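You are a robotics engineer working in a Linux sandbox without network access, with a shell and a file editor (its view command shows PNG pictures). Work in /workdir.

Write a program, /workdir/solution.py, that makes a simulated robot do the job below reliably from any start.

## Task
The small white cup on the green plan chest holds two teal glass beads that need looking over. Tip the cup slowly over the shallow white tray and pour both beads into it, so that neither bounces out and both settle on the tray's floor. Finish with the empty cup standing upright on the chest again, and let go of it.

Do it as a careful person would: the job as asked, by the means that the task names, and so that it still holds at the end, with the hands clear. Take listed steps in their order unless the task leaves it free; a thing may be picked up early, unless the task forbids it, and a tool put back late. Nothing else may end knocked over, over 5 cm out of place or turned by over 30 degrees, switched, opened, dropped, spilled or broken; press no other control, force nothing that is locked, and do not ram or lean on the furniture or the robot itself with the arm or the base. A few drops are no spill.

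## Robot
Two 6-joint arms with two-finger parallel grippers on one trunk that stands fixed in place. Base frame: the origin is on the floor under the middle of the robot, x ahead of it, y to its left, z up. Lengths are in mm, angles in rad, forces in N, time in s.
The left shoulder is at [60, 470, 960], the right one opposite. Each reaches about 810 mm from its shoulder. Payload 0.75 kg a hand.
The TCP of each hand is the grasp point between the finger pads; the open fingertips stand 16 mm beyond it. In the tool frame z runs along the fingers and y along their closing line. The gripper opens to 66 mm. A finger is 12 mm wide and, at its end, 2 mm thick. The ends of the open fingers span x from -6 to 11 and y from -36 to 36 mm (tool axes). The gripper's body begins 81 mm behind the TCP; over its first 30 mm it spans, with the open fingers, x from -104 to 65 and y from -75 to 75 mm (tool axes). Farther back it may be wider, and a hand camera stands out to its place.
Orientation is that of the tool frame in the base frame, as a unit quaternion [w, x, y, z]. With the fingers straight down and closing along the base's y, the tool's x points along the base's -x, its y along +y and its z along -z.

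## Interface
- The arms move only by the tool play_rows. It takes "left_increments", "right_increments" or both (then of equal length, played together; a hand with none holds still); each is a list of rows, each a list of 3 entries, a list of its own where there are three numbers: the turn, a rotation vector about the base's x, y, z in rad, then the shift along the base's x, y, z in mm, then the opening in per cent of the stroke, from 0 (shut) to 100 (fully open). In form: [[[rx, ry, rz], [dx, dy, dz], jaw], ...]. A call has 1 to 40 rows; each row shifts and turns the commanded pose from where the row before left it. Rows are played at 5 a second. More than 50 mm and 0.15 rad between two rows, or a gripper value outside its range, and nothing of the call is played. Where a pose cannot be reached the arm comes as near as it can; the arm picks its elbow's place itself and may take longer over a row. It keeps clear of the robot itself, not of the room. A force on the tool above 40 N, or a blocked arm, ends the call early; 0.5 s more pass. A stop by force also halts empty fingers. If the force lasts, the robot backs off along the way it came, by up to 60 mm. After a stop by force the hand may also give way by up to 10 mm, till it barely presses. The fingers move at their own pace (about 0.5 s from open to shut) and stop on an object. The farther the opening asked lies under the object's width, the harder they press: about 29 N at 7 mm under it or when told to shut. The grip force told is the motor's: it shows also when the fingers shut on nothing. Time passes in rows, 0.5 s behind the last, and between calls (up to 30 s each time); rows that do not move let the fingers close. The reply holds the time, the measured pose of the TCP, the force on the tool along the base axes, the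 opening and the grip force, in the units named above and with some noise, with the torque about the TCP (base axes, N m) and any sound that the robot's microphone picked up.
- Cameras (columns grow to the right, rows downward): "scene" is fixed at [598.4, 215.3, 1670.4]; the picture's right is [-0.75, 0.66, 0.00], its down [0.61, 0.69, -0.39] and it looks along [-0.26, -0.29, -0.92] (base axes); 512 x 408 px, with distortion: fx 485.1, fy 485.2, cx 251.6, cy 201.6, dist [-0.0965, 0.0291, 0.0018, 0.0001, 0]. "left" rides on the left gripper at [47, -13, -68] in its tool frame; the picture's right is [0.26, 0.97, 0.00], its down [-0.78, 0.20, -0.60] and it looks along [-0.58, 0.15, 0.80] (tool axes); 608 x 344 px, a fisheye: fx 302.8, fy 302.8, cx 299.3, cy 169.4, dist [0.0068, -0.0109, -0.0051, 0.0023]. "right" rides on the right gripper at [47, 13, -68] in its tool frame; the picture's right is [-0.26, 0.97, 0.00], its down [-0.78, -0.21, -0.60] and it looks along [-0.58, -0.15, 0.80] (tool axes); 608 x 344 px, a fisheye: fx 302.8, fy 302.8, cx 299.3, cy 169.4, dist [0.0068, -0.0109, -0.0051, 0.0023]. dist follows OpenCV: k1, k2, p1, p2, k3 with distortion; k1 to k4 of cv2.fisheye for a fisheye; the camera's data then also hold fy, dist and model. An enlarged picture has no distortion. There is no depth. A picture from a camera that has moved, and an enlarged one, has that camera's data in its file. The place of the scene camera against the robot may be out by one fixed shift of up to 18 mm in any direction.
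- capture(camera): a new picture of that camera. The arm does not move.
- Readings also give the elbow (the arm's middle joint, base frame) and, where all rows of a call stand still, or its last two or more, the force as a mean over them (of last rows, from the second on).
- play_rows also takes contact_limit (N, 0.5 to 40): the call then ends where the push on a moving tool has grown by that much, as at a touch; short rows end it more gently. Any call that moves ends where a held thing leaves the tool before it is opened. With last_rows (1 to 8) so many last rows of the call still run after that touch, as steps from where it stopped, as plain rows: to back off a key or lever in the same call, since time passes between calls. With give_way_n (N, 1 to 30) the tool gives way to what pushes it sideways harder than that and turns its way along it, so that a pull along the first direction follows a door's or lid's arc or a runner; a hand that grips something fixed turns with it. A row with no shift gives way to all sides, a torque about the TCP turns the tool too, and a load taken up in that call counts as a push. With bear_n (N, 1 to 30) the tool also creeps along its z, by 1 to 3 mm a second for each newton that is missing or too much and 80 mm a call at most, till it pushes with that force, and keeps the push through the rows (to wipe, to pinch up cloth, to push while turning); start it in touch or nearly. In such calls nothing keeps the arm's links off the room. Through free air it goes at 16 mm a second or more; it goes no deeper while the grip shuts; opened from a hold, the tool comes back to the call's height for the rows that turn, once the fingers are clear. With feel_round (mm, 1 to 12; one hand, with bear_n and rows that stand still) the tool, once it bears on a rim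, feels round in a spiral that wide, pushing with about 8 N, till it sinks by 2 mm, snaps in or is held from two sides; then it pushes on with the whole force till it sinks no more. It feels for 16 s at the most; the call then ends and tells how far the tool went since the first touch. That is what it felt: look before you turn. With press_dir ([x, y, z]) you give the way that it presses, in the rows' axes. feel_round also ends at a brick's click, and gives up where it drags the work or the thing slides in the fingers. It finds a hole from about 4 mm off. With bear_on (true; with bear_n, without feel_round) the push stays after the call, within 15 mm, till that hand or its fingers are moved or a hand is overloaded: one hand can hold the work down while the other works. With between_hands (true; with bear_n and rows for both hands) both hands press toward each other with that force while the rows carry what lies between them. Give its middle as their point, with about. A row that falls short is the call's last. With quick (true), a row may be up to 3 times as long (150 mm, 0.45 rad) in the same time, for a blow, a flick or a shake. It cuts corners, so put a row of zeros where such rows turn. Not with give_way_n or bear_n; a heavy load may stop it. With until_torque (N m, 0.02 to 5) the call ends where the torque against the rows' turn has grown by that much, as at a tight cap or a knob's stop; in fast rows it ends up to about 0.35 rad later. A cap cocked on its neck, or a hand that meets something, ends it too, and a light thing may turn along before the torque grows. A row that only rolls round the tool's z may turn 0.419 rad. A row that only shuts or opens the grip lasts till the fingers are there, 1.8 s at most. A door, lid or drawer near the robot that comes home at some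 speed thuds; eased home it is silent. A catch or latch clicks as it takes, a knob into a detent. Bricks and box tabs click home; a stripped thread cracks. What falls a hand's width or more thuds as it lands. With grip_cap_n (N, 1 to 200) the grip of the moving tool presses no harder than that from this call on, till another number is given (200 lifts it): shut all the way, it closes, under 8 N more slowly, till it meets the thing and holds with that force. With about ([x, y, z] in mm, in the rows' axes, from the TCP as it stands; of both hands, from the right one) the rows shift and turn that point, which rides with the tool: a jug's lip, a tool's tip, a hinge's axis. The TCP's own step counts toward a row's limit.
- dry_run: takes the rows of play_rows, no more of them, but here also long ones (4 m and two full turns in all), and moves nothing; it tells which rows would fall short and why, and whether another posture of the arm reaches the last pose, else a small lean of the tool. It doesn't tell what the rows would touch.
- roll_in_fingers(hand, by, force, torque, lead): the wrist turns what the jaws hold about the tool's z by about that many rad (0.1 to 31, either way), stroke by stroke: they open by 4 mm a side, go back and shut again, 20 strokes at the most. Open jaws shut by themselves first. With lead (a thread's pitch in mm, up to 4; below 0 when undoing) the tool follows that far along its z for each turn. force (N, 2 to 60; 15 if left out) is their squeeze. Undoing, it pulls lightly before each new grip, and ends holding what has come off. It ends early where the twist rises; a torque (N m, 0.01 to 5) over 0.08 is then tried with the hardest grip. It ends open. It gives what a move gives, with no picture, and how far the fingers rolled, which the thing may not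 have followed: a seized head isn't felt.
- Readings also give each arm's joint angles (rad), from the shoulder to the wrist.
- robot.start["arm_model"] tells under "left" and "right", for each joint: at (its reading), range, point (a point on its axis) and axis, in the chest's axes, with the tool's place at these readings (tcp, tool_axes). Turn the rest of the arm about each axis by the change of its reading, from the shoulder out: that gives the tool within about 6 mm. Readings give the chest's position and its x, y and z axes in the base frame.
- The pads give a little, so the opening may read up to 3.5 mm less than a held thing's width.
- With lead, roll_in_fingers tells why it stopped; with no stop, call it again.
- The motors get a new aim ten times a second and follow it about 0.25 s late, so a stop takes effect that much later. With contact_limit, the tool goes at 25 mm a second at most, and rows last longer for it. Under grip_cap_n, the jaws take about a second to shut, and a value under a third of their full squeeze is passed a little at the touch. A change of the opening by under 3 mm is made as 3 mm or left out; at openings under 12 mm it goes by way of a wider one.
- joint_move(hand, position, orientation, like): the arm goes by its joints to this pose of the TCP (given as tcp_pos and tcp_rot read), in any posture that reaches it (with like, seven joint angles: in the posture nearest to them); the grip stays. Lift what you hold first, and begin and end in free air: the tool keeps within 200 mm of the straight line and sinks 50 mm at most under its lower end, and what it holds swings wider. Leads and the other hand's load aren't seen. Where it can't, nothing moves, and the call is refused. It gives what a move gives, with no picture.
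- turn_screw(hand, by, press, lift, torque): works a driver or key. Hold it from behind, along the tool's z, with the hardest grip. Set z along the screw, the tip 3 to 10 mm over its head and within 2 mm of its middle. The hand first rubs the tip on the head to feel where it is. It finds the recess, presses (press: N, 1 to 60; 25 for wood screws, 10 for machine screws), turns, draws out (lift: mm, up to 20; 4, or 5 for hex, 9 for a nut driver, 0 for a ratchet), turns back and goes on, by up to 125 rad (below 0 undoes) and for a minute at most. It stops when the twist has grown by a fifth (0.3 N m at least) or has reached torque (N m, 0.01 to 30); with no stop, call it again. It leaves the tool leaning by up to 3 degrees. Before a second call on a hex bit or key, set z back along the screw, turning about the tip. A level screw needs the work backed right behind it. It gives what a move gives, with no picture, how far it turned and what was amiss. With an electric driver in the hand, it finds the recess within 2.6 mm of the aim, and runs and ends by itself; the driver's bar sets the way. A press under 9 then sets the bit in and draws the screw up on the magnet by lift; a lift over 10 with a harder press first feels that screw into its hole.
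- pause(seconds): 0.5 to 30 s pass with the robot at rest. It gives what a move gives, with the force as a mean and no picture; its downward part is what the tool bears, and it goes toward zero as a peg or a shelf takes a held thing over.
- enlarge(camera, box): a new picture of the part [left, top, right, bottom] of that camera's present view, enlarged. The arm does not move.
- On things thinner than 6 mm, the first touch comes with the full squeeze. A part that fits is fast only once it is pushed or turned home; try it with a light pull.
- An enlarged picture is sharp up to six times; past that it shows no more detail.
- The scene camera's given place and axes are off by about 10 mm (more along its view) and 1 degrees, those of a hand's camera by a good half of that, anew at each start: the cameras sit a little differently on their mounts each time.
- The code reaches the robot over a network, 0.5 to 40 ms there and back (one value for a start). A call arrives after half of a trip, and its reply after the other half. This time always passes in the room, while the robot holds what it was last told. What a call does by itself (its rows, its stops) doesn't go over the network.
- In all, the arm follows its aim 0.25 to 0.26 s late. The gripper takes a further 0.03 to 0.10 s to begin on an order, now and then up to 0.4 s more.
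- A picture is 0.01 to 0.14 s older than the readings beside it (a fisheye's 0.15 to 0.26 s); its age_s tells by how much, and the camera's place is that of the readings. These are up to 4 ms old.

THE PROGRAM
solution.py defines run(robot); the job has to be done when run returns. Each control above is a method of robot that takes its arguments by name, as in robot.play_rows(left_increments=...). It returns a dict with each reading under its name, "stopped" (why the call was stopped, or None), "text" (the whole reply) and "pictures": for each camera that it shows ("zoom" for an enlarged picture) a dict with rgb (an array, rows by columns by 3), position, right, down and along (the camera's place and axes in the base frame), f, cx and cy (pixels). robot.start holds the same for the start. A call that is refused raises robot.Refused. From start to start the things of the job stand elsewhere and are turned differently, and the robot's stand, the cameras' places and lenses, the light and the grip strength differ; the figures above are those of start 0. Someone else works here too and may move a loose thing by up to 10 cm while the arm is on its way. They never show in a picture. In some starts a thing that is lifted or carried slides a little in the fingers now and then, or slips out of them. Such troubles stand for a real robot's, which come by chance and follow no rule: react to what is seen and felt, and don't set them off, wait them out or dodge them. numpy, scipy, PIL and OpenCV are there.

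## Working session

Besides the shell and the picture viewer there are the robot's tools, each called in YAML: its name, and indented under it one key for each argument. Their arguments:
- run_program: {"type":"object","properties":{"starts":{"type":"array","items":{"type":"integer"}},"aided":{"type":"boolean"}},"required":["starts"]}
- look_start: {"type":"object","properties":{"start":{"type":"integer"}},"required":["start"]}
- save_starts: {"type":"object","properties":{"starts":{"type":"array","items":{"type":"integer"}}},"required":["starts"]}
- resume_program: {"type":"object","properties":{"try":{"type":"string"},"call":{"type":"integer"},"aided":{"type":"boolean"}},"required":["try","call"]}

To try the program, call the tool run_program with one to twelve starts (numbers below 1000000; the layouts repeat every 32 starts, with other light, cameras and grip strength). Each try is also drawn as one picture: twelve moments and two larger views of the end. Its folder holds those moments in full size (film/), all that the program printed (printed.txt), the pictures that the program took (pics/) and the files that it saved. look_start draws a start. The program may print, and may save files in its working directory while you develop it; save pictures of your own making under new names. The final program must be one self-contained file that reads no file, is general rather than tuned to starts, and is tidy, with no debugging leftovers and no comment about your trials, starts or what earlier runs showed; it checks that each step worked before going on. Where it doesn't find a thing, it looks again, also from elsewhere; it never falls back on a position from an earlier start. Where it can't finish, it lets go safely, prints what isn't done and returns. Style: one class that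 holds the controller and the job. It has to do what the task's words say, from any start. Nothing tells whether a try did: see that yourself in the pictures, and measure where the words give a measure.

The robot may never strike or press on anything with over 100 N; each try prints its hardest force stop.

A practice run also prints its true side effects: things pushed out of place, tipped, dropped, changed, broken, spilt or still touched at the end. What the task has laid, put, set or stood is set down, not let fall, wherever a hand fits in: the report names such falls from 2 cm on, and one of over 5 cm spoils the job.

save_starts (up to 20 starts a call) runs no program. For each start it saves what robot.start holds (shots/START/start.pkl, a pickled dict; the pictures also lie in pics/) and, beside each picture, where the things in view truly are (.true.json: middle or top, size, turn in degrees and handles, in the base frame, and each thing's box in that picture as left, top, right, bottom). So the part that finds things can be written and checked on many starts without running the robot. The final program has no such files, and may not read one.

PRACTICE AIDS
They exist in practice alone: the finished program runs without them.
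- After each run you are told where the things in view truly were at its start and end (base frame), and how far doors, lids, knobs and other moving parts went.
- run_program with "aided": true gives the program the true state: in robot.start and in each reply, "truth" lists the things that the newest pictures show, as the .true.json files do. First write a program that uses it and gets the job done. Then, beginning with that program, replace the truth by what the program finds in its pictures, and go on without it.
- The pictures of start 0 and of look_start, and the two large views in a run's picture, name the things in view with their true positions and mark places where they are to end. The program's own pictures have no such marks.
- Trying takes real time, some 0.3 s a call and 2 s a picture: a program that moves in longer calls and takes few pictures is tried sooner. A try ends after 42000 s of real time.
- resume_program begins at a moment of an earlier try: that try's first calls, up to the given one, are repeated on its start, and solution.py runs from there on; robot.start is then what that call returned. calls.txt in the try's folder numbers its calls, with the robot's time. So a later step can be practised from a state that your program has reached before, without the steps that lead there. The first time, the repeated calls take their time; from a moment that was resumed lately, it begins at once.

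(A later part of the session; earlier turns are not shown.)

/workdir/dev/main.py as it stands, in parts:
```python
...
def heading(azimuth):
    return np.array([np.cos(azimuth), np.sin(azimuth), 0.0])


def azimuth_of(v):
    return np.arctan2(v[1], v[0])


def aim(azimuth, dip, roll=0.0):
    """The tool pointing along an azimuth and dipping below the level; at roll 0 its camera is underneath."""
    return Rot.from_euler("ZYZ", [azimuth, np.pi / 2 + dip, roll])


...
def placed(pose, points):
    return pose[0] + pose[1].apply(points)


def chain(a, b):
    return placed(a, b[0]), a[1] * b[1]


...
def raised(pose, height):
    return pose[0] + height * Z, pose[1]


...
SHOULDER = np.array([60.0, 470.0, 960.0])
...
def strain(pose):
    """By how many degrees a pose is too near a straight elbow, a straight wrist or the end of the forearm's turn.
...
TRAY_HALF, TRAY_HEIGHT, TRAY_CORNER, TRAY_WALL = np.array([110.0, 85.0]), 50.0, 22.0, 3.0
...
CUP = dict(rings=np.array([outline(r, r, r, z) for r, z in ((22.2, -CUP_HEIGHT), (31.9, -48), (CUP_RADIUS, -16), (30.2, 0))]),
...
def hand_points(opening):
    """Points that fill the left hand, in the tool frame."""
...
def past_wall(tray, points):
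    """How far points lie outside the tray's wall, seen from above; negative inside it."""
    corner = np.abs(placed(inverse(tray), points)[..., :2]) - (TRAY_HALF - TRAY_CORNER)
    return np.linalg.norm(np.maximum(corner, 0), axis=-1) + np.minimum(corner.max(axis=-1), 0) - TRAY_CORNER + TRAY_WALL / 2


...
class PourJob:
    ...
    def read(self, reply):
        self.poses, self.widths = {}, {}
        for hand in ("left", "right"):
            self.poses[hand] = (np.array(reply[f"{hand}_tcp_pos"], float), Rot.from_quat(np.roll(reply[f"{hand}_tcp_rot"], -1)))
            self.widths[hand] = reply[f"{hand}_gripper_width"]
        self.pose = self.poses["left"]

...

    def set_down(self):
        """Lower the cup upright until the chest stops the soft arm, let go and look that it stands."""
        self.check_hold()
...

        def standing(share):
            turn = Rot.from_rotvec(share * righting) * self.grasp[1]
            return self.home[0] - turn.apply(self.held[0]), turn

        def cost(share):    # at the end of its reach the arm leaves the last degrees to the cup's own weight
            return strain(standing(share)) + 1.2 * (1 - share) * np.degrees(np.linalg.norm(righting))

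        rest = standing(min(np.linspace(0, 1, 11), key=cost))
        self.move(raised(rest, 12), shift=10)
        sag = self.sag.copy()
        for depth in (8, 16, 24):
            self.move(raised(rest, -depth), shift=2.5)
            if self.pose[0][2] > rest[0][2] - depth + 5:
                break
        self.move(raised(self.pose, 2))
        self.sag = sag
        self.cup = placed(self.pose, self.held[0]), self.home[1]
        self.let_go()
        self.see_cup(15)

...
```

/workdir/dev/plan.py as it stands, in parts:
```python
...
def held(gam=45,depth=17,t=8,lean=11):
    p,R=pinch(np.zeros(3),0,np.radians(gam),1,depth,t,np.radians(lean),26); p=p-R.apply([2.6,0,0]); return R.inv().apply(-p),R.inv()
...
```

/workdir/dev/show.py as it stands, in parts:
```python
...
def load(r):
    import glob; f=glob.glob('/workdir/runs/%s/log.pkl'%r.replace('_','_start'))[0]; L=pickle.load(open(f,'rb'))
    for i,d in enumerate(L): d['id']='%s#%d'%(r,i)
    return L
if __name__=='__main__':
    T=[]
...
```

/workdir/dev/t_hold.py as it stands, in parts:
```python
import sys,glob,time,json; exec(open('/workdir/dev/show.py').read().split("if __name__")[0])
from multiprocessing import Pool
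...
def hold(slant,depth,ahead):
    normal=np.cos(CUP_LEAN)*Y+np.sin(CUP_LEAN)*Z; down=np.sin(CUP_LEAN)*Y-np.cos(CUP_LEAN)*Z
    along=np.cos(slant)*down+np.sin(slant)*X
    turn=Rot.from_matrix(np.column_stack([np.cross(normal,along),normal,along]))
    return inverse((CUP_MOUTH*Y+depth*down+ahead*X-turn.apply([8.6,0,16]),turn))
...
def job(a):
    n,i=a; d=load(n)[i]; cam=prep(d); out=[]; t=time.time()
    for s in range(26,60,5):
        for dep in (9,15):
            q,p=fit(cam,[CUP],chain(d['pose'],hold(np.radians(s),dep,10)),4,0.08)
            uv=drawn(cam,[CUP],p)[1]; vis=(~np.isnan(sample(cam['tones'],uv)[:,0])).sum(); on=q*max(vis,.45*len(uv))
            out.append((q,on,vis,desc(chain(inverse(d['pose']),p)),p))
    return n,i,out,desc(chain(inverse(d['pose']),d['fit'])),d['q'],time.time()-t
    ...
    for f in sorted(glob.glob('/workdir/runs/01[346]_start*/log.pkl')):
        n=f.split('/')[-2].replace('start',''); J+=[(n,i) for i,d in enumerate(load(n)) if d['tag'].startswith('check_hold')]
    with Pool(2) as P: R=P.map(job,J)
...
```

```bash
cd /workdir; python - <<'E'
s=open('dev/t_hold.py').read()
s=s.replace("for dep in (9,15):","for dep,ah in [(a,b) for a in (7,11,15,18) for b in (-2,2,6,10)]:").replace("dep,10)),4,0.08)","dep,ah)),4,0.08)").replace("range(26,60,5)","range(28,60,4)")
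open('dev/t_hold.py','w').write(s)
E
OMP_NUM_THREADS=1 python dev/t_hold.py; cat > dev/p_hold.py <<'E'
import pickle,numpy as np
R=pickle.load(open('/workdir/dev/hold.pkl','rb')); last=None; print(len(R),np.mean([r[5] for r in R]))
for n,i,out,old,q,t in R:
    b=max(out,key=lambda o:o[1]-.5*(o[2]-o[1]))
    if n!=last: print('\n'+n[2:],end=' '); last=n
    print('| %.2f %d:'%(b[0],b[1]),*['%.0f'%v for v in b[3]],('(old %.0f)'%old[0] if abs(old[0]-b[3][0])>3 else ''),end=' ')
E
python dev/p_hold.py
```

```text
99 1.0842921035458344

3_33 | 0.78 45: 35 14 2 10 -27  | 0.83 48: 35 15 2 9 -27  | 0.74 42: 35 13 2 10 -26  
3_46 | 0.75 55: 40 13 2 12 -26  | 0.78 56: 38 14 1 10 -26  | 0.76 52: 37 12 3 10 -26  
3_51 | 0.91 64: 46 17 10 13 -23  | 0.94 66: 44 17 9 13 -23  | 0.96 68: 43 17 9 13 -23  
3_59 | 0.78 51: 43 15 7 14 -24 (old 48) | 0.82 34: 47 16 9 11 -22  | 0.90 38: 46 17 10 11 -23  
3_63 | 0.81 79: 38 15 2 11 -26  | 0.80 69: 39 15 2 11 -26  | 0.82 81: 36 15 2 11 -26  
3_76 | 0.76 66: 37 13 3 10 -25  | 0.83 70: 39 14 3 9 -27  | 0.79 68: 38 14 3 10 -26  
3_85 | 0.93 62: 48 10 4 13 -26  | 0.70 46: 49 10 4 13 -26 (old 57) | 0.88 60: 48 10 4 14 -26  
3_94 | 0.91 50: 46 10 4 13 -25  | 0.91 49: 48 9 3 13 -26  | 0.91 50: 46 10 4 14 -25  
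4_130 | 0.73 47: 36 14 3 9 -26 (old 48) | 0.71 47: 36 14 3 9 -26 (old 49) 
4_131 | 0.74 75: 40 13 4 13 -25  | 0.79 80: 42 13 3 12 -26  | 0.89 90: 40 14 3 13 -25  
4_133 | 0.84 80: 39 13 2 11 -26  | 0.86 73: 40 15 2 10 -27  | 0.82 75: 39 13 2 11 -26  
4_134 | 0.80 77: 34 15 2 10 -26  | 0.83 79: 34 15 2 10 -27  | 0.80 77: 33 15 2 10 -26  
4_135 | 0.87 69: 33 15 1 10 -27  | 0.85 67: 33 16 1 10 -27  | 0.86 67: 33 15 -1 10 -27  
4_136 | 0.82 62: 34 15 3 10 -26  | 0.86 61: 34 16 2 10 -26  | 0.81 61: 34 15 3 9 -26  
4_137 | 0.79 68: 36 16 2 11 -25  | 0.74 57: 37 17 1 11 -26  | 0.82 67: 36 17 1 12 -26  | 0.76 65: 35 15 1 12 -25  
4_138 | 0.79 74: 36 14 2 9 -27  | 0.83 69: 36 14 2 9 -28  | 0.80 75: 36 14 2 10 -26  
4_141 | 0.94 48: 44 17 10 11 -23  | 0.88 42: 44 17 9 11 -24  | 0.87 71: 32 16 1 11 -26  
4_143 | 0.92 38: 54 7 6 10 -26  | 0.98 40: 53 7 6 10 -27  | 0.71 30: 50 9 3 10 -24 (old 53) 
4_144 | 0.86 87: 41 13 2 11 -26  | 0.80 83: 40 13 2 10 -27  | 0.85 86: 40 12 2 11 -26  
4_145 | 0.83 84: 37 14 3 11 -26  | 0.85 84: 38 15 2 9 -27  | 0.83 81: 37 14 3 10 -26  
6_130 | 0.73 50: 32 15 2 10 -26  | 0.83 54: 32 17 1 9 -27  | 0.73 50: 32 15 2 10 -26  
6_133 | 0.86 84: 36 14 1 11 -26  | 0.86 82: 36 16 1 10 -27  | 0.82 80: 36 14 1 11 -26  
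6_143 | 0.78 56: 39 14 3 11 -26  | 0.78 55: 37 15 2 10 -27  | 0.69 49: 33 13 3 10 -25  
6_146 | 0.71 52: 34 14 3 11 -26 (old 51) | 0.73 50: 35 15 2 10 -27 (old 57) | 0.78 54: 35 14 2 10 -27 (old 73) | 0.85 57: 35 14 2 10 -27 (old 63) | 0.85 58: 35 14 3 10 -27 (old 72) | 0.86 59: 35 14 2 10 -27 (old 63) | 0.86 60: 35 14 2 10 -27 (old 66) | 0.91 62: 35 14 2 10 -27 (old 56) | 0.74 51: 35 14 2 10 -27 (old 70) | 0.78 52: 44 12 4 12 -26 (old 48) | 0.83 55: 44 13 4 12 -26  | 0.73 49: 43 12 4 12 -26  
6_148 | 0.86 71: 37 14 3 11 -26  | 0.90 71: 38 14 2 11 -27  | 0.82 69: 37 13 3 12 -26  
6_150 | 0.76 54: 38 15 3 11 -27  | 0.80 55: 38 15 2 11 -27  | 0.78 58: 36 14 2 12 -26  
6_151 | 0.92 56: 45 15 9 11 -23  | 0.91 52: 47 14 8 11 -24  | 0.83 81: 35 14 2 11 -26  
6_152 | 0.87 80: 36 15 2 11 -26  | 0.79 72: 36 15 2 11 -27  | 0.88 82: 36 15 2 11 -26  
6_153 | 0.96 42: 45 17 9 10 -23  | 0.75 49: 41 17 9 9 -26 (old 44) | 0.70 46: 40 17 8 13 -23  
6_154 | 0.85 84: 36 15 1 11 -26  | 0.84 73: 36 16 2 10 -27  | 0.84 84: 36 15 1 11 -26  
```

```bash
cd /workdir; cat > dev/t_pour.py <<'E'
import sys,glob,time,json; exec(open('/workdir/dev/show.py').read().split("if __name__")[0])
C=[]
for f in sorted(glob.glob('/workdir/runs/01[36]_start*/log.pkl')):
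    n=f.split('/')[-2].replace('start',''); L=load(n)
    c=[d for d in L if d['tag'].startswith('check_hold') and 'set_down' in d['tag']]
    if c and '146' not in n: C.append((n,c[0]['held'],c[0]['tray']))
def short(tray,points,margin,ramp):
    drop=np.clip(ramp*(np.abs(past_wall(tray,points))-margin),0,TRAY_HEIGHT-TRAY_WALL)
    v=(tray[0][2]-drop+margin-points[:,2]); return v.max(),v.argmax()
def plan(held,tray,inset,dip,margin,ramp,tilt):
    bearing=azimuth_of(tray[0]-SHOULDER)
    walls=[(tray[1].apply(sign*axis),half) for axis,half in zip((X,Y),TRAY_HALF) for sign in (-1,1)]
    inward,half=max(walls,key=lambda w:w[0]@heading(bearing+0.15)); place=tray[0]+(inset-half)*inward-10*np.cross(Z,inward)
    axis=held[1].apply(Z); last=-azimuth_of(axis)%(2*np.pi)
    dip=np.arccos(-axis[2])+np.pi/2-np.radians(134) if dip is None else np.arccos(-axis[2])+np.pi/2-np.radians(dip)
    az=min(azimuth_of(inward)+np.radians(np.arange(0,36,2)),key=lambda a:strain((place+70*Z,aim(a,dip))))
    pts=np.vstack([hand_points(6),placed(held,CUP['rings'].reshape(-1,3))])
    roll=min(np.linspace(1.2,last,80),key=lambda r:abs(np.degrees(np.arccos((aim(az,dip,r)*held[1]).apply(Z)[2]))-tilt))
    pose=(place,aim(az,dip,roll)); h,i=short(tray,placed(pose,pts),margin,ramp); pose=raised(pose,h)
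    m=placed(chain(pose,held),CUP['mouth']); lip=m[m[:,2].argmin()]
    return lip[2]-tray[0][2]+47,-past_wall(tray,lip),np.degrees(az-azimuth_of(inward)),*pts[i]
for inset,dip,margin,ramp in [(68,130,12,3),(58,134,12,3),(58,122,12,3),(50,134,12,3),(50,122,12,3),(50,122,12,8),(50,122,10,8),(46,122,10,8),(46,128,10,8),(46,134,10,8),(42,122,10,8),(42,134,10,8)]:
    o=[np.array([plan(h,t,inset,dip,margin,ramp,tilt) for n,h,t in C]) for tilt in (105,120)]
    print(inset,dip,margin,ramp,*['| lip %.0f max %.0f in %.0f az %.0f max %.0f'%(a[:,0].mean(),a[:,0].max(),a[:,1].mean(),a[:,2].mean(),a[:,2].max())+' %s'%np.median(a[:,3:],0).round() for a in o])
E
python dev/t_pour.py
```

```text
68 130 12 3 | lip 84 max 104 in 68 az 6 max 16 [-104.  -24.  -85.] | lip 109 max 137 in 73 az 6 max 16 [-104.  -24.  -85.]
58 134 12 3 | lip 84 max 100 in 59 az 6 max 16 [-20. -77. -76.] | lip 106 max 135 in 64 az 6 max 16 [-104.  -24.  -85.]
58 122 12 3 | lip 56 max 72 in 56 az 6 max 18 [-30. -37. -50.] | lip 79 max 95 in 65 az 6 max 18 [-110.  -24. -100.]
50 134 12 3 | lip 70 max 98 in 51 az 6 max 16 [-30. -37. -76.] | lip 96 max 133 in 56 az 6 max 16 [-110.  -24. -100.]
50 122 12 3 | lip 53 max 61 in 48 az 6 max 18 [-110.  -24. -100.] | lip 79 max 95 in 57 az 6 max 18 [-110.  -24. -100.]
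50 122 12 8 | lip 53 max 61 in 48 az 6 max 18 [-110.  -24. -100.] | lip 79 max 95 in 57 az 6 max 18 [-110.  -24. -100.]
50 122 10 8 | lip 51 max 59 in 48 az 6 max 18 [-110.  -24. -100.] | lip 77 max 93 in 57 az 6 max 18 [-110.  -24. -100.]
46 122 10 8 | lip 50 max 59 in 44 az 6 max 18 [-110.  -24. -100.] | lip 77 max 93 in 53 az 6 max 18 [-110.  -24. -100.]
46 128 10 8 | lip 53 max 61 in 45 az 6 max 16 [-30. -37. -50.] | lip 82 max 98 in 51 az 6 max 16 [-110.  -24. -100.]
46 134 10 8 | lip 62 max 93 in 47 az 6 max 16 [-30. -37. -50.] | lip 89 max 111 in 52 az 6 max 16 [-110.  -24. -140.]
42 122 10 8 | lip 51 max 59 in 40 az 6 max 18 [-110.  -24. -100.] | lip 77 max 93 in 49 az 6 max 18 [-110.  -24. -100.]
42 134 10 8 | lip 57 max 64 in 43 az 6 max 16 [-30. -37. -50.] | lip 87 max 100 in 48 az 6 max 16 [-110.  -24. -140.]
```

```bash
cd /workdir; wc -l dev/main.py; cat dev/main.py
```

```text
869 dev/main.py
"""Pour the beads from the cup into the tray and stand the cup back on the chest.

The cup is wider than the gripper opens, so the left hand pinches its wall at the rim and pours by rolling its
wrist. The arm's readings are some way off its true pose, so every close move is measured by a camera: the left
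one finds the cup against the fingers, the right one finds the held cup against the tray.

A pose is a pair of a place (mm) and a rotation. The cup's and the tray's frames lie in the middle of their rims.
"""
import cv2
import numpy as np
from scipy.spatial.transform import Rotation as Rot

X, Y, Z = np.eye(3)
LEVEL = Rot.identity()


# ---------------------------------------------------------------- poses

def unit(v):
    return v / np.maximum(np.linalg.norm(v, axis=-1, keepdims=True), 1e-9)


def heading(azimuth):
    return np.array([np.cos(azimuth), np.sin(azimuth), 0.0])


def azimuth_of(v):
    return np.arctan2(v[1], v[0])


def aim(azimuth, dip, roll=0.0):
    """The tool pointing along an azimuth and dipping below the level; at roll 0 its camera is underneath."""
    return Rot.from_euler("ZYZ", [azimuth, np.pi / 2 + dip, roll])


def swing(a, b):
    """The shortest rotation that takes direction a to direction b."""
    return Rot.from_rotvec(unit(np.cross(a, b)) * np.arccos(np.clip(a @ b, -1, 1)))


def tilt_of(turn):
    return swing(Z, turn.apply(Z))


def placed(pose, points):
    return pose[0] + pose[1].apply(points)


def chain(a, b):
    return placed(a, b[0]), a[1] * b[1]


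def inverse(pose):
    return -pose[1].inv().apply(pose[0]), pose[1].inv()


def raised(pose, height):
    return pose[0] + height * Z, pose[1]


def drawn_back(pose, over, back):
    """A pose of the tool, moved away from its camera's side and back along its fingers."""
    return placed(pose, [-over, 0, -back]), pose[1]


def between(a, b, shift, spin):
    """Poses from a (left out) to b, at most `shift` mm and `spin` rad apart."""
    turn = (b[1] * a[1].inv()).as_rotvec()
    n = int(np.ceil(max(np.linalg.norm(b[0] - a[0]) / shift, np.linalg.norm(turn) / spin, 1e-6)))
    return [(a[0] + (b[0] - a[0]) * k / n, Rot.from_rotvec(turn * k / n) * a[1]) for k in range(1, n + 1)]


def rows_through(poses, jaw):
    return [[(b[1] * a[1].inv()).as_rotvec().tolist(), (b[0] - a[0]).tolist(), jaw] for a, b in zip(poses, poses[1:])]


# ---------------------------------------------------------------- the left arm

SHOULDER = np.array([60.0, 470.0, 960.0])
UPPER_ARM, FOREARM, HAND, KINK = np.hypot(300, 60), 300.0, 199.7, np.arctan2(60, 300)
SAG = np.array([0, -0.029, -0.008, 0, 0, 0])                  # mean lead of command over reading, rad
PLAY = np.array([0.0025, 0.022, 0.008, 0.004, 0.003, 0.003])  # further lead that friction asks for, rad


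def joints_for(pose):
    """The six joint angles for a pose of the TCP; an arm that is too short points at it."""
    wrist = placed(pose, -HAND * Z) - SHOULDER
    span = min(np.linalg.norm(wrist), UPPER_ARM + FOREARM - 0.01)
    slope = np.arctan2(np.hypot(*wrist[:2]), wrist[2])
    upper = slope - np.arccos((UPPER_ARM ** 2 + span ** 2 - FOREARM ** 2) / (2 * UPPER_ARM * span)) - KINK
    fore = slope + np.arccos((FOREARM ** 2 + span ** 2 - UPPER_ARM ** 2) / (2 * FOREARM * span))
    m = (Rot.from_euler("ZY", [azimuth_of(wrist), fore]).inv() * pose[1]).as_matrix()
    return np.array([-azimuth_of(wrist), upper, fore - upper, -np.arctan2(m[1, 2], m[0, 2]),
                     np.arccos(np.clip(m[2, 2], -1, 1)), -np.arctan2(m[2, 1], -m[2, 0])])


def pose_at(q):
    upper, fore = Rot.from_euler("ZY", [-q[0], q[1] + KINK]), Rot.from_euler("ZY", [-q[0], q[1] + q[2]])
    turn = fore * Rot.from_euler("ZYZ", [-q[3], q[4], -q[5]])
    return SHOULDER + upper.apply(UPPER_ARM * Z) + fore.apply(FOREARM * Z) + turn.apply(HAND * Z), turn


def strain(pose):
    """By how many degrees a pose is too near a straight elbow, a straight wrist or the end of the forearm's turn.

    Near a straight elbow the joints' friction alone reads as a force that stops the arm.
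    """
    q = np.degrees(joints_for(pose))
    return max(55 - q[2], 0) + 2 * max(24 - q[4], 0) + 2 * max(abs(q[3] + 80) - 80, 0)


# ---------------------------------------------------------------- shapes

CUP_HEIGHT, CUP_RADIUS, CUP_MOUTH, CUP_LEAN = 64.0, 33.5, 26.1, np.radians(11)
TRAY_HALF, TRAY_HEIGHT, TRAY_CORNER, TRAY_WALL = np.array([110.0, 85.0]), 50.0, 22.0, 3.0
BEAD_RADIUS, BEADS = 8.0, 2
ANY, DARKER_OUT, BRIGHTER_OUT = 0, -1, 1


def outline(half_x, half_y, radius, z):
    """Points round a level rectangle with round corners; a circle if all three lengths are equal."""
    angle = (np.arange(48) + 0.5) * np.pi / 24
    c, s = np.cos(angle), np.sin(angle)
    return np.column_stack([np.sign(c) * (half_x - radius) + radius * c,
                            np.sign(s) * (half_y - radius) + radius * s, np.full(48, z)])


def tray_ring(inset, z):
    return outline(*(TRAY_HALF - inset), TRAY_CORNER - inset, z)


def finger_ring(side, opening, back):
    """A finger's cross-section `back` mm behind its tip, in the tool frame."""
    low, high = -1.2 - 0.34 * back, 8.6 + 0.23 * back
    inner, outer = opening / 2 + 0.3 + 0.1 * back, opening / 2 + 1.8 + 0.41 * back
    return np.array([[x, side * y, 16 - back] for x, y in ((low, inner), (high, inner), (high, outer), (low, outer))])


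# A body is convex and spanned by a stack of rings; "side" and "top" tell which way its edges' contrast goes.
# It may have a "screen": points that fill something which moves with it and can hide its edges.
CUP = dict(rings=np.array([outline(r, r, r, z) for r, z in ((22.2, -CUP_HEIGHT), (31.9, -48), (CUP_RADIUS, -16), (30.2, 0))]),
           mouth=outline(CUP_MOUTH, CUP_MOUTH, CUP_MOUTH, 0), side=ANY, top=DARKER_OUT, spacing=3.0, size=55, pull=4)
TRAY = dict(rings=np.array([tray_ring(5, -TRAY_HEIGHT), tray_ring(0, -42), tray_ring(0, 0)]),
            mouth=tray_ring(TRAY_WALL, 0), side=ANY, top=DARKER_OUT, spacing=3.0, size=150, pull=8)


def fingertips(opening):
    return [dict(rings=np.array([finger_ring(side, opening, back) for back in (24, 0)]),
                 side=BRIGHTER_OUT, top=BRIGHTER_OUT, spacing=1.0, cut=True) for side in (-1, 1)]


def hand_points(opening):
    """Points that fill the left hand, in the tool frame."""
    carriers = 34 + opening / 2
    blocks = (((-30, 30), (-carriers, carriers), (-76, -50)), ((-20, 20), (-77, 77), (-100, -76)),
              ((30, 66), (-36, 4), (-100, -60)), ((-104, -20), (-24, 24), (-111, -85)),
              ((-110, -20), (-24, 24), (-140, -100)), ((-35, 35), (-35, 35), (-230, -100)))
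    grids = [np.meshgrid(*[np.linspace(a, b, int((b - a) / 9) + 2) for a, b in block]) for block in blocks]
    rings = [finger_ring(side, opening, back) for side in (-1, 1) for back in range(0, 70, 5)]
    fingers = [np.linspace(ring[[0, 3]], ring[[1, 2]], 5) for ring in rings]
    return np.vstack([part.reshape(-1, 3) for part in fingers + [np.stack(grid, axis=-1) for grid in grids]])


def past_wall(tray, points):
    """How far points lie outside the tray's wall, seen from above; negative inside it."""
    corner = np.abs(placed(inverse(tray), points)[..., :2]) - (TRAY_HALF - TRAY_CORNER)
    return np.linalg.norm(np.maximum(corner, 0), axis=-1) + np.minimum(corner.max(axis=-1), 0) - TRAY_CORNER + TRAY_WALL / 2


def shortfall(tray, points, margin):
    """How far points must rise to clear the tray and the chest's top by `margin`."""
    drop = np.clip(3 * (np.abs(past_wall(tray, points)) - margin), 0, TRAY_HEIGHT - TRAY_WALL)
    return (tray[0][2] - drop + margin - points[:, 2]).max()


def rim_pinch(azimuth, slant):
    """The tool's pose in the cup's frame, with the wall on its left between the fingertips.

    The fingers slant from the vertical by `slant`, and dip as deep as the mouth has room for the inner one.
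    """
    chord, tip = 36.0, 10 * np.cos(slant)
    depth = min((chord - tip) * np.tan(np.radians(77) - slant), 17.0)
    forward, left = heading(azimuth), heading(azimuth + np.pi / 2)
    normal = np.cos(CUP_LEAN) * left + np.sin(CUP_LEAN) * Z
    down = np.sin(CUP_LEAN) * left - np.cos(CUP_LEAN) * Z
    along = np.cos(slant) * down + np.sin(slant) * forward
    turn = Rot.from_matrix(np.column_stack([np.cross(normal, along), normal, along]))
    corner = CUP_MOUTH * left + depth * down + (depth / np.tan(np.radians(77) - slant) - tip) / 2 * forward
    return corner - turn.apply([8.6, 0, 16]), turn


# ---------------------------------------------------------------- pictures

def project(cam, points):
    """Pixels of points, for the pinhole, radial and fisheye cameras."""
    rel = np.asarray(points, float) - cam["position"]
    x, y, z = rel @ cam["right"], rel @ cam["down"], rel @ cam["along"]
    if cam.get("model") == "fisheye":
        r = np.hypot(x, y) + 1e-9
        t = np.minimum(np.arctan2(r, z), 1.5)
        gain = t * np.polyval(np.r_[cam["dist"][::-1], 1], t * t) / r
        u, v = x * gain, y * gain
    else:
        u, v = x / np.maximum(z, 1e-3), y / np.maximum(z, 1e-3)
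        if cam.get("model") == "radial":
            k1, k2, p1, p2, k3 = cam["dist"]
            r2 = np.minimum(u * u + v * v, 1.2)
            gain = np.polyval([k3, k2, k1, 1], r2)
            u, v = (u * gain + 2 * p1 * u * v + p2 * (r2 + 2 * u * u),
                    v * gain + 2 * p2 * u * v + p1 * (r2 + 2 * v * v))
    return np.stack([cam["f"] * u + cam["cx"], cam.get("fy", cam["f"]) * v + cam["cy"]], axis=-1)


def pixels_per_mm(cam, point):
    return cam["f"] / np.linalg.norm(point - cam["position"])


def sample(image, uv):
    """Values of an image at pixels, nan outside it."""
    flat = np.asarray(uv, np.float32).reshape(-1, uv.shape[-2], 2)
    values = cv2.remap(image, flat, None, cv2.INTER_LINEAR, borderValue=(np.nan,) * 4)
    return values.reshape(uv.shape[:-1] + image.shape[2:])


def cover(cam, hulls):
    """The mask of a picture's pixels that lie in the convex hull of one of these sets of points."""
    mask = np.zeros(cam["rgb"].shape[:2], np.uint8)
    for points in hulls:
        cv2.fillConvexPoly(mask, cv2.convexHull(project(cam, points).clip(-9999, 9999).astype(np.int32)), 1)
    return mask


def toned(cam, hidden=None):
    """The picture with its tones (log brightness, greenness, blueness; nan where hidden) and their slopes."""
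    r, g, b = np.moveaxis(np.log(cv2.GaussianBlur(cam["rgb"].astype(np.float32), (0, 0), 0.8) + 12), -1, 0)
    tones = np.dstack([(r + g + b) / 3, 3 * (g - r), 1.5 * (b - g)])
    if hidden is not None:
        tones[hidden > 0] = np.nan
    return dict(cam, tones=tones, slopes=np.gradient(tones, axis=(1, 0)))


def edge_strength(cam, uv, normals, polarity):
    """From 0 to 1, how well the picture shows an edge across `normals` at pixels `uv`; nan where hidden."""
    gx, gy = (sample(slope, uv) for slope in cam["slopes"])
    across = gx * normals[..., :1] + gy * normals[..., 1:]
    along = gy * normals[..., :1] - gx * normals[..., 1:]
    size = np.linalg.norm(across, axis=-1)
    size = np.maximum(size - np.linalg.norm(along, axis=-1), 0) * (polarity * across[..., 0] >= -0.25 * size)
    return size / (size + 0.04)


def contour(body, eye):
    """The edges of a body as seen from `eye` in its frame, in rows of point, tangent, inner point and polarity."""
    rings = body["rings"]
    ahead = np.roll(rings, -1, axis=1)
    middle = rings.mean(axis=(0, 1))
    centres = (rings[:-1] + rings[1:] + ahead[:-1] + ahead[1:]) / 4
    normals = np.cross(ahead[1:] - rings[:-1], rings[1:] - ahead[:-1])
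    normals *= np.sign(((centres - middle) * normals).sum(-1, keepdims=True))
    sides = ((eye - centres) * normals).sum(-1) > 0
    foot = sides[0] if body.get("cut") else np.full(rings.shape[1], eye[2] < rings[0, 0, 2])
    facing = np.vstack([foot, sides, np.full(rings.shape[1], eye[2] > rings[-1, 0, 2])])
    edges = [(rings[k, i], ahead[k, i], middle, body["top" if k == len(rings) - 1 and eye[2] > 15 else "side"])
             for k, i in np.argwhere(facing[1:] != facing[:-1])]
    edges += [(rings[k, i], rings[k + 1, i], middle, body["side"])
              for k, i in np.argwhere(sides != np.roll(sides, 1, axis=1))]
    if "mouth" in body and eye[2] > 15:
        edges += [(a, b, np.zeros(3), BRIGHTER_OUT) for a, b in zip(body["mouth"], np.roll(body["mouth"], -1, axis=0))]
    a, b, inner, polarity = map(np.array, zip(*edges))
    counts = np.maximum(np.round(np.linalg.norm(b - a, axis=1) / body["spacing"]), 1).astype(int)
    i = np.repeat(np.arange(len(a)), counts)
    share = (np.arange(len(i)) - np.repeat(np.cumsum(counts) - counts, counts) + 0.5) / counts[i]
    rows = np.column_stack([a[i] + share[:, None] * (b - a)[i], unit(b - a)[i], inner[i], polarity[i]])
    if "screen" in body:
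        rays, screen = rows[:, :3] - eye, body["screen"] - eye
        depth = unit(rays) @ screen.T
        hides = ((screen ** 2).sum(axis=1) - depth ** 2 < 5 ** 2) & (depth < np.linalg.norm(rays, axis=1)[:, None] + 5)
        rows = rows[~hides.any(axis=1)]
    return rows


def drawn(cam, bodies, pose):
    """The contour of bodies in a picture: their own points, pixels, outward normals and polarities."""
    rows = np.vstack([contour(body, placed(inverse(pose), cam["position"])) for body in bodies])
    points = rows[:, :3]
    uv, further, inner = (project(cam, placed(pose, p)) for p in (points, points + 0.1 * rows[:, 3:6], rows[:, 6:9]))
    normals = unit(further - uv)[:, ::-1] * [1, -1]
    normals *= np.sign(((uv - inner) * normals).sum(-1, keepdims=True))
    return points, uv, normals, rows[:, 9]


def scan(cam, bodies, pose, reach, depth):
    """The poses within `reach` mm across the view and `depth` mm along it where the bodies' edges show best."""
    place, turn = pose
    ray = place - cam["position"]
    across = unit(np.cross(cam["down"], ray))
    basis = np.array([across, unit(np.cross(ray, across))])
    to_pixels = project(cam, place + basis) - project(cam, place)
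    grid = np.arange(-reach, reach + 1e-6, max(1.5 / np.linalg.norm(to_pixels[0]), reach / 30))
    shifts = np.stack(np.meshgrid(grid, grid), axis=-1).reshape(-1, 2)
    found = []
    for farther in np.linspace(-depth, depth, 15):
        moved = place + farther * unit(ray)
        _, uv, normals, polarity = drawn(cam, bodies, (moved, turn))
        keep = slice(None, None, max(1, len(uv) // 70))
        strength = edge_strength(cam, uv[keep] + (shifts @ to_pixels)[:, None], normals[keep], polarity[keep])
        scores = np.nan_to_num(strength, nan=0.15).mean(axis=1)
        found.append((scores.max(), moved + shifts[scores.argmax()] @ basis * (1 + farther / np.linalg.norm(ray))))
    best = []
    for _, place in sorted(found, key=lambda item: -item[0]):
        if all(np.linalg.norm(place - other) > depth / 4 for other, _ in best):
            best.append((place, turn))
    return best[:4]


def fit(cam, bodies, pose, reach, wobble):
    """Pull bodies onto the picture's edges, from up to `reach` mm and about `wobble` rad off.
< truncated lines 320-558 >
...fit that lands right on the guess needs less quality than one in a new place.
        """
        cam, wobble = self.picture(camera), [0.02, 0.02, 0.1] if camera == "scene" else 0.08

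        def stands(pose):
            return tilt_of(pose[1]).magnitude() < 0.25 and min(heights) - 25 < pose[0][2] < max(heights) + 25

        if guess is not None:
            quality, pose = self.track(camera, cam, body, [guess], reach, wobble)
            if stands(pose) and quality >= enough - 0.15 * (np.linalg.norm(pose[0] - guess[0]) < 5):
                return pose
        best = enough, None
        for place in sightings(self.prepare(camera, cam), body, heights):
            quality, pose = self.track(camera, cam, body, [place], 30, wobble)
            if stands(pose) and quality >= best[0]:
                best = quality, pose
                if quality > 0.8:
                    break
        return best[1]

    def find_tray(self, camera):
        known = self.tray_in.get(camera)
        tray = self.find(camera, TRAY, self.tray[0][2] + np.arange(-45, 46, 18), known or self.tray, 15 if known else 50)
        if tray is not None:
            self.tray_in[camera] = tray
        return tray

    def calibrate(self):
        """Measure how the left camera sits on its mount, from the open fingertips in its picture."""
        cam, tips = toned(self.picture("left")), fingertips(self.widths["left"])
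        quality, pose = fit(cam, tips, scan(cam, tips, self.pose, 18, 18)[0], 2.5, 0.01)
        if quality > self.eye_quality:
            self.eye_quality, self.eye_error = quality, placed(inverse(self.pose), pose[0])

    def look_round(self):
        """Find the cup and the tray roughly: with the scene camera, else with the hands' from several places."""
        self.cup = self.tray = None
        for view in (None, (550, 100), (450, -50), (650, 250)):
            if view is not None:
                self.look_from(np.r_[view, 920.0])
            for camera in ("scene", "left", "right"):
                if self.cup is None:
                    self.cup = self.find(camera, CUP, range(720, 940, 50), enough=0.85)
                if self.tray is None:
                    heights = range(720, 940, 30) if self.cup is None else self.cup[0][2] + np.array([-35, -14, 7])
                    self.tray = self.tray_in[camera] = self.find(camera, TRAY, heights)
                if self.cup is not None and self.tray is not None:
                    self.tray = self.tray[0], tilt_of(self.tray[1]).inv() * self.tray[1]
                    return
        raise Setback("the cup does not stand in view" if self.cup is None else "the tray is not in view")

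    def register(self, cup, body):
        """Place the tray in the left arm's terms, from a camera that shows it with the cup, whose pose is given."""
        best = 0.0, None
        for camera in ("right", "scene"):
            tray = self.find_tray(camera) if best[0] < 0.7 else None
            if tray is None:
                continue
            level, cam = tilt_of(tray[1]).inv(), self.picture(camera)
            for place in (tray[0] + level.inv().apply(cup[0] - self.tray[0]), cup[0]):
                if best[0] < 0.7:
                    quality, seen = self.track(camera, cam, body, [(place, level.inv() * cup[1])], 50, 0.08)
                    if quality > best[0]:
                        best = quality, (cup[0] + level.apply(tray[0] - seen[0]), level * tray[1])
        if best[0] < 0.58:
            raise Setback("the cup and the tray are not to be seen together")
        self.tray = best[1]

    def see_cup(self, reach, enough=0.63):
        """Measure the standing cup with the left camera; returns how far it is from where it was taken to be."""
        cup = self.find("left", CUP, self.cup[0][2] + np.array([-20, 0, 20]), self.cup, reach, enough)
        if cup is None:
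            raise Setback("the cup does not stand where it was")
        shift, self.cup = cup[0] - self.cup[0], (cup[0], tilt_of(cup[1]))
        return shift

    def check_hold(self):
        """Make sure that the cup is in the fingers, and measure how it sits there."""
        if self.widths["left"] < 2.5:
            raise Setback("the cup is not in the fingers")
        slid = [chain((8 * Z, Rot.from_rotvec(angle * Y)), (self.held[0] - 8 * Z, self.held[1])) for angle in (0, 0.2, -0.2)]
        quality, cup = self.track("left", self.picture("left"), CUP, [chain(self.pose, held) for held in slid], 14, 0.15)
        if quality >= 0.6:
            self.held = chain(inverse(self.pose), cup)

    def count_beads(self, camera):
        """How many beads this camera sees on the tray's floor."""
        tray = self.find_tray(camera)
        if tray is None:
            return 0
        zoom = self.close_up(camera, self.picture(camera), placed(tray, -25 * Z), 160)
        floor = np.vstack([tray_ring(2 * TRAY_WALL, z) for z in (TRAY_WALL - TRAY_HEIGHT, 20 - TRAY_HEIGHT)])
        return teal_spots(zoom, placed(tray, floor), placed(tray, -40 * Z))

    # ---- planning

    def choose_pinch(self):
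        """The pinch, in the cup's frame, that strains the arm least and keeps the hand off the tray."""
        bearing, points = azimuth_of(self.cup[0] - SHOULDER), hand_points(36)

        def pinch(option):
            return rim_pinch(bearing + np.radians(option[0]), np.radians(option[1]))

        def cost(option):
            overlap = shortfall(self.tray, self.cup[0] + placed(pinch(option), points), 8)
            return strain(chain(self.cup, pinch(option))) + 2 * max(overlap, 0) + 0.5 * abs(option[1] - 48) + 0.1 * abs(option[0] - 8)

        return pinch(min(((offset, slant) for offset in range(0, 41, 4) for slant in range(30, 59, 2)), key=cost))

    def beside_cup(self, pinch, over, back):
        """The pinch, drawn back. The arm's true tilt, which the cup's picture shows, is allowed for."""
        place, turn = drawn_back(chain(self.cup, pinch), over, back)
        return self.pose[0] + self.cup[1].inv().apply(place - self.pose[0]), turn

    def pour_poses(self, tilt):
        """Poses that roll the cup from its side to this tilt, each as low as the hand and the cup clear the tray.

        The hand points in over the wall that faces the arm, so that its body hangs outside the tray.
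        """
        bearing = azimuth_of(self.tray[0] - SHOULDER)
        walls = [(self.tray[1].apply(sign * axis), half) for axis, half in zip((X, Y), TRAY_HALF) for sign in (-1, 1)]
        inward, half = max(walls, key=lambda wall: wall[0] @ heading(bearing + 0.15))
        place = self.tray[0] + (58 - half) * inward - 10 * np.cross(Z, inward)
        axis = self.held[1].apply(Z)
        dip, last = np.arccos(-axis[2]) + np.pi / 2 - tilt, -azimuth_of(axis) % (2 * np.pi)
        azimuth = min(azimuth_of(inward) + np.radians(np.arange(0, 36, 2)), key=lambda a: strain((place + 70 * Z, aim(a, dip))))
        points = np.vstack([hand_points(self.widths["left"]), placed(self.held, CUP["rings"].reshape(-1, 3))])
        poses = [(place, aim(azimuth, dip, roll)) for roll in np.linspace(np.radians(80), last, 16)]
        return [raised(pose, shortfall(self.tray, placed(pose, points), 12)) for pose in poses]

    # ---- the steps

    def survey(self):
        """Find the cup and the tray, and get both hands' cameras to look at them."""
        self.look_round()
        self.watch(self.tray[0])
        self.look_from(self.cup[0])
        if self.eye_quality < 0.9:
            self.calibrate()
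        self.see_cup(50, 0.8)
        self.register(self.cup, CUP)

    def pick_up(self):
        self.jaw, self.standing = self.ASTRIDE, False
        pinch = self.choose_pinch()
        self.move(self.beside_cup(pinch, 18, 62))
        shift = self.see_cup(30)
        if np.linalg.norm(shift) > 35:
            raise Setback("the cup has moved")
        self.tray = self.tray[0] + shift, self.tray[1]
        pinch = self.choose_pinch()
        self.move(self.beside_cup(pinch, 10, 50), shift=10)
        if np.linalg.norm(self.see_cup(15)) > 8:
            raise Setback("the cup has moved")
        goal = self.beside_cup(pinch, 0, 0)
        self.move(self.beside_cup(pinch, 9, 20), shift=8)
        self.move(goal, shift=5)
        if np.linalg.norm(goal[0] - self.pose[0]) > 2:
            self.move(goal, shift=5)
        if np.linalg.norm(goal[0] - self.pose[0]) > 5:
            raise Setback("the fingers did not get astride the wall")
        self.wait(6, self.SHUT)
        if not 2.5 < self.widths["left"] < 20:
            raise Setback("the fingers did not catch the wall")
        self.held = inverse(pinch)
        self.lift()

    def lift(self):
        """Lift the cup clear of the tray's rim. If it has strayed in a slip, first take it back low to its place."""
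        here = placed(self.pose, self.held[0])
        if self.home is None or past_wall(self.tray, self.home[0]) < CUP_RADIUS / 2:
            self.home, self.grasp = (here, self.cup[1]), self.pose
        way = np.linspace(here, self.home[0], 10)
        strayed = 20 < np.linalg.norm(here - self.home[0]) < 100 and past_wall(self.tray, way).min() > CUP_RADIUS
        self.move(raised(self.pose, 28 if strayed else 20), shift=5)
        if strayed:
            self.move(raised(self.grasp, 25), shift=8, spin=0.05)
        self.move(raised(self.pose, 65), shift=12)
        self.check_hold()

    def carry_to_tray(self, tilt):
        """Carry the cup upright to over the tray, and there lay it on its side, which keeps the beads in."""
        place, turn = self.pour_poses(tilt)[0]
        hover = np.r_[place[:2], self.home[0][2] + 100], turn
        options = [(hover[0] - 15 * Z, Rot.from_rotvec(angle * Z) * self.pose[1]) for angle in np.radians(np.arange(-40, 41, 4))]
        upright = min(options, key=lambda option: (option[1] * self.pose[1].inv()).magnitude() + sum(
            strain(pose) for pose in between(self.pose, option, 50, 1) + between(option, hover, 50, 0.15)))
        for pose in (upright, hover):
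            self.move(pose, shift=15, spin=0.06)
            self.way_back.append(pose)
        self.wait(2)

    def tip(self, tilt):
        self.check_hold()
        before = self.tray[0]
        hand = placed(inverse(self.held), hand_points(self.widths["left"]))
        self.register(chain(self.pose, self.held), dict(CUP, screen=hand[np.linalg.norm(hand, axis=1) < 110]))
        if np.linalg.norm(self.tray[0] - before) > 60:
            raise Setback("the tray has moved")
        poses = self.pour_poses(tilt)
        self.way_back[-1] = raised(poses[0], 25)
        self.move(self.way_back[-1], poses[0], shift=8, spin=0.05)
        self.move(*poses[1:], shift=8, spin=0.05)
        self.wait(6)
        self.move(*poses[-2::-1], shift=15, spin=0.14)

    def pour(self):
        self.watch(self.tray[0])
        self.carry_to_tray(self.tilts[0])
        self.tip(self.tilts[0])
        self.tilts.pop(0)
        self.poured = True
        self.retrace()

    def retrace(self):
        """Go back the way the hand came, to over the cup's place."""
        while self.way_back:
            self.move(self.way_back[-1], shift=15, spin=0.07)
            self.way_back.pop()
        self.move(raised(self.grasp, 75), shift=15)

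    def set_down(self):
        """Lower the cup upright until the chest stops the soft arm, let go and look that it stands."""
        self.check_hold()
        righting = swing((self.grasp[1] * self.held[1]).apply(Z), self.home[1].apply(Z)).as_rotvec()

        def standing(share):
            turn = Rot.from_rotvec(share * righting) * self.grasp[1]
            return self.home[0] - turn.apply(self.held[0]), turn

        def cost(share):    # at the end of its reach the arm leaves the last degrees to the cup's own weight
            return strain(standing(share)) + 1.2 * (1 - share) * np.degrees(np.linalg.norm(righting))

        rest = standing(min(np.linspace(0, 1, 11), key=cost))
        self.move(raised(rest, 12), shift=10)
        sag = self.sag.copy()
        for depth in (8, 16, 24):
            self.move(raised(rest, -depth), shift=2.5)
            if self.pose[0][2] > rest[0][2] - depth + 5:
                break
        self.move(raised(self.pose, 2))
        self.sag = sag
        self.cup = placed(self.pose, self.held[0]), self.home[1]
        self.let_go()
        self.see_cup(15)

    def let_go(self):
        self.wait(4, max(self.jaw, self.ASTRIDE))
        self.held = None
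        self.move(drawn_back(self.pose, 11, 18), drawn_back(self.pose, 14, 56), shift=6)

    def recover(self):
        """Get clear after a setback: with the cup to over its place, without it to where the camera sees about."""
        if self.held is None:
            self.let_go()
        else:
            self.move(raised(self.pose, 25), shift=8)
            self.retrace()
            if self.widths["left"] > 2.5:
                return
            self.held = None
        if self.cup is not None:
            self.look_from(self.cup[0])

    def inspect(self):
        """Draw the hand back and count the beads in the tray, from further sides while one is missing."""
        self.look_from(self.cup[0])
        for camera in ("right", "scene", "left"):
            if self.beads < BEADS:
                if camera == "left":
                    self.look_from(self.tray[0] + 60 * Z)
                self.beads = max(self.beads, self.count_beads(camera))

    def work(self):
        """Do what is left of the job. While a bead is missing from the tray, the cup is tipped again and further."""
        if self.held is None:
            self.survey()
            if not self.poured or past_wall(self.tray, self.cup[0]) < 0:
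                self.pick_up()
        if self.held is not None:
            if not self.poured:
                self.pour()
            self.set_down()
        self.standing = True
        self.inspect()
        self.poured = self.beads >= BEADS or not self.tilts

    def attempt(self, step):
        try:
            step()
        except (Setback, self.robot.Refused) as why:
            print("Setback:", why)
            return False
        return True

    def run(self):
        for _ in range(9):
            if not self.attempt(self.work):
                self.attempt(self.recover)
            elif self.poured:
                break
        if self.held is not None:
            self.standing = self.attempt(self.set_down)
            self.attempt(self.let_go if self.held is not None else self.inspect)
        if self.beads < BEADS:
            print(f"Not done: {self.beads} of {BEADS} beads are seen in the tray.")
        if not self.standing:
            print("Not done: the cup is not seen standing on the chest.")
        if self.standing and self.beads >= BEADS:
            print("Done: both beads lie in the tray and the cup stands on the chest.")


def run(robot):
    PourJob(robot).run()
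```

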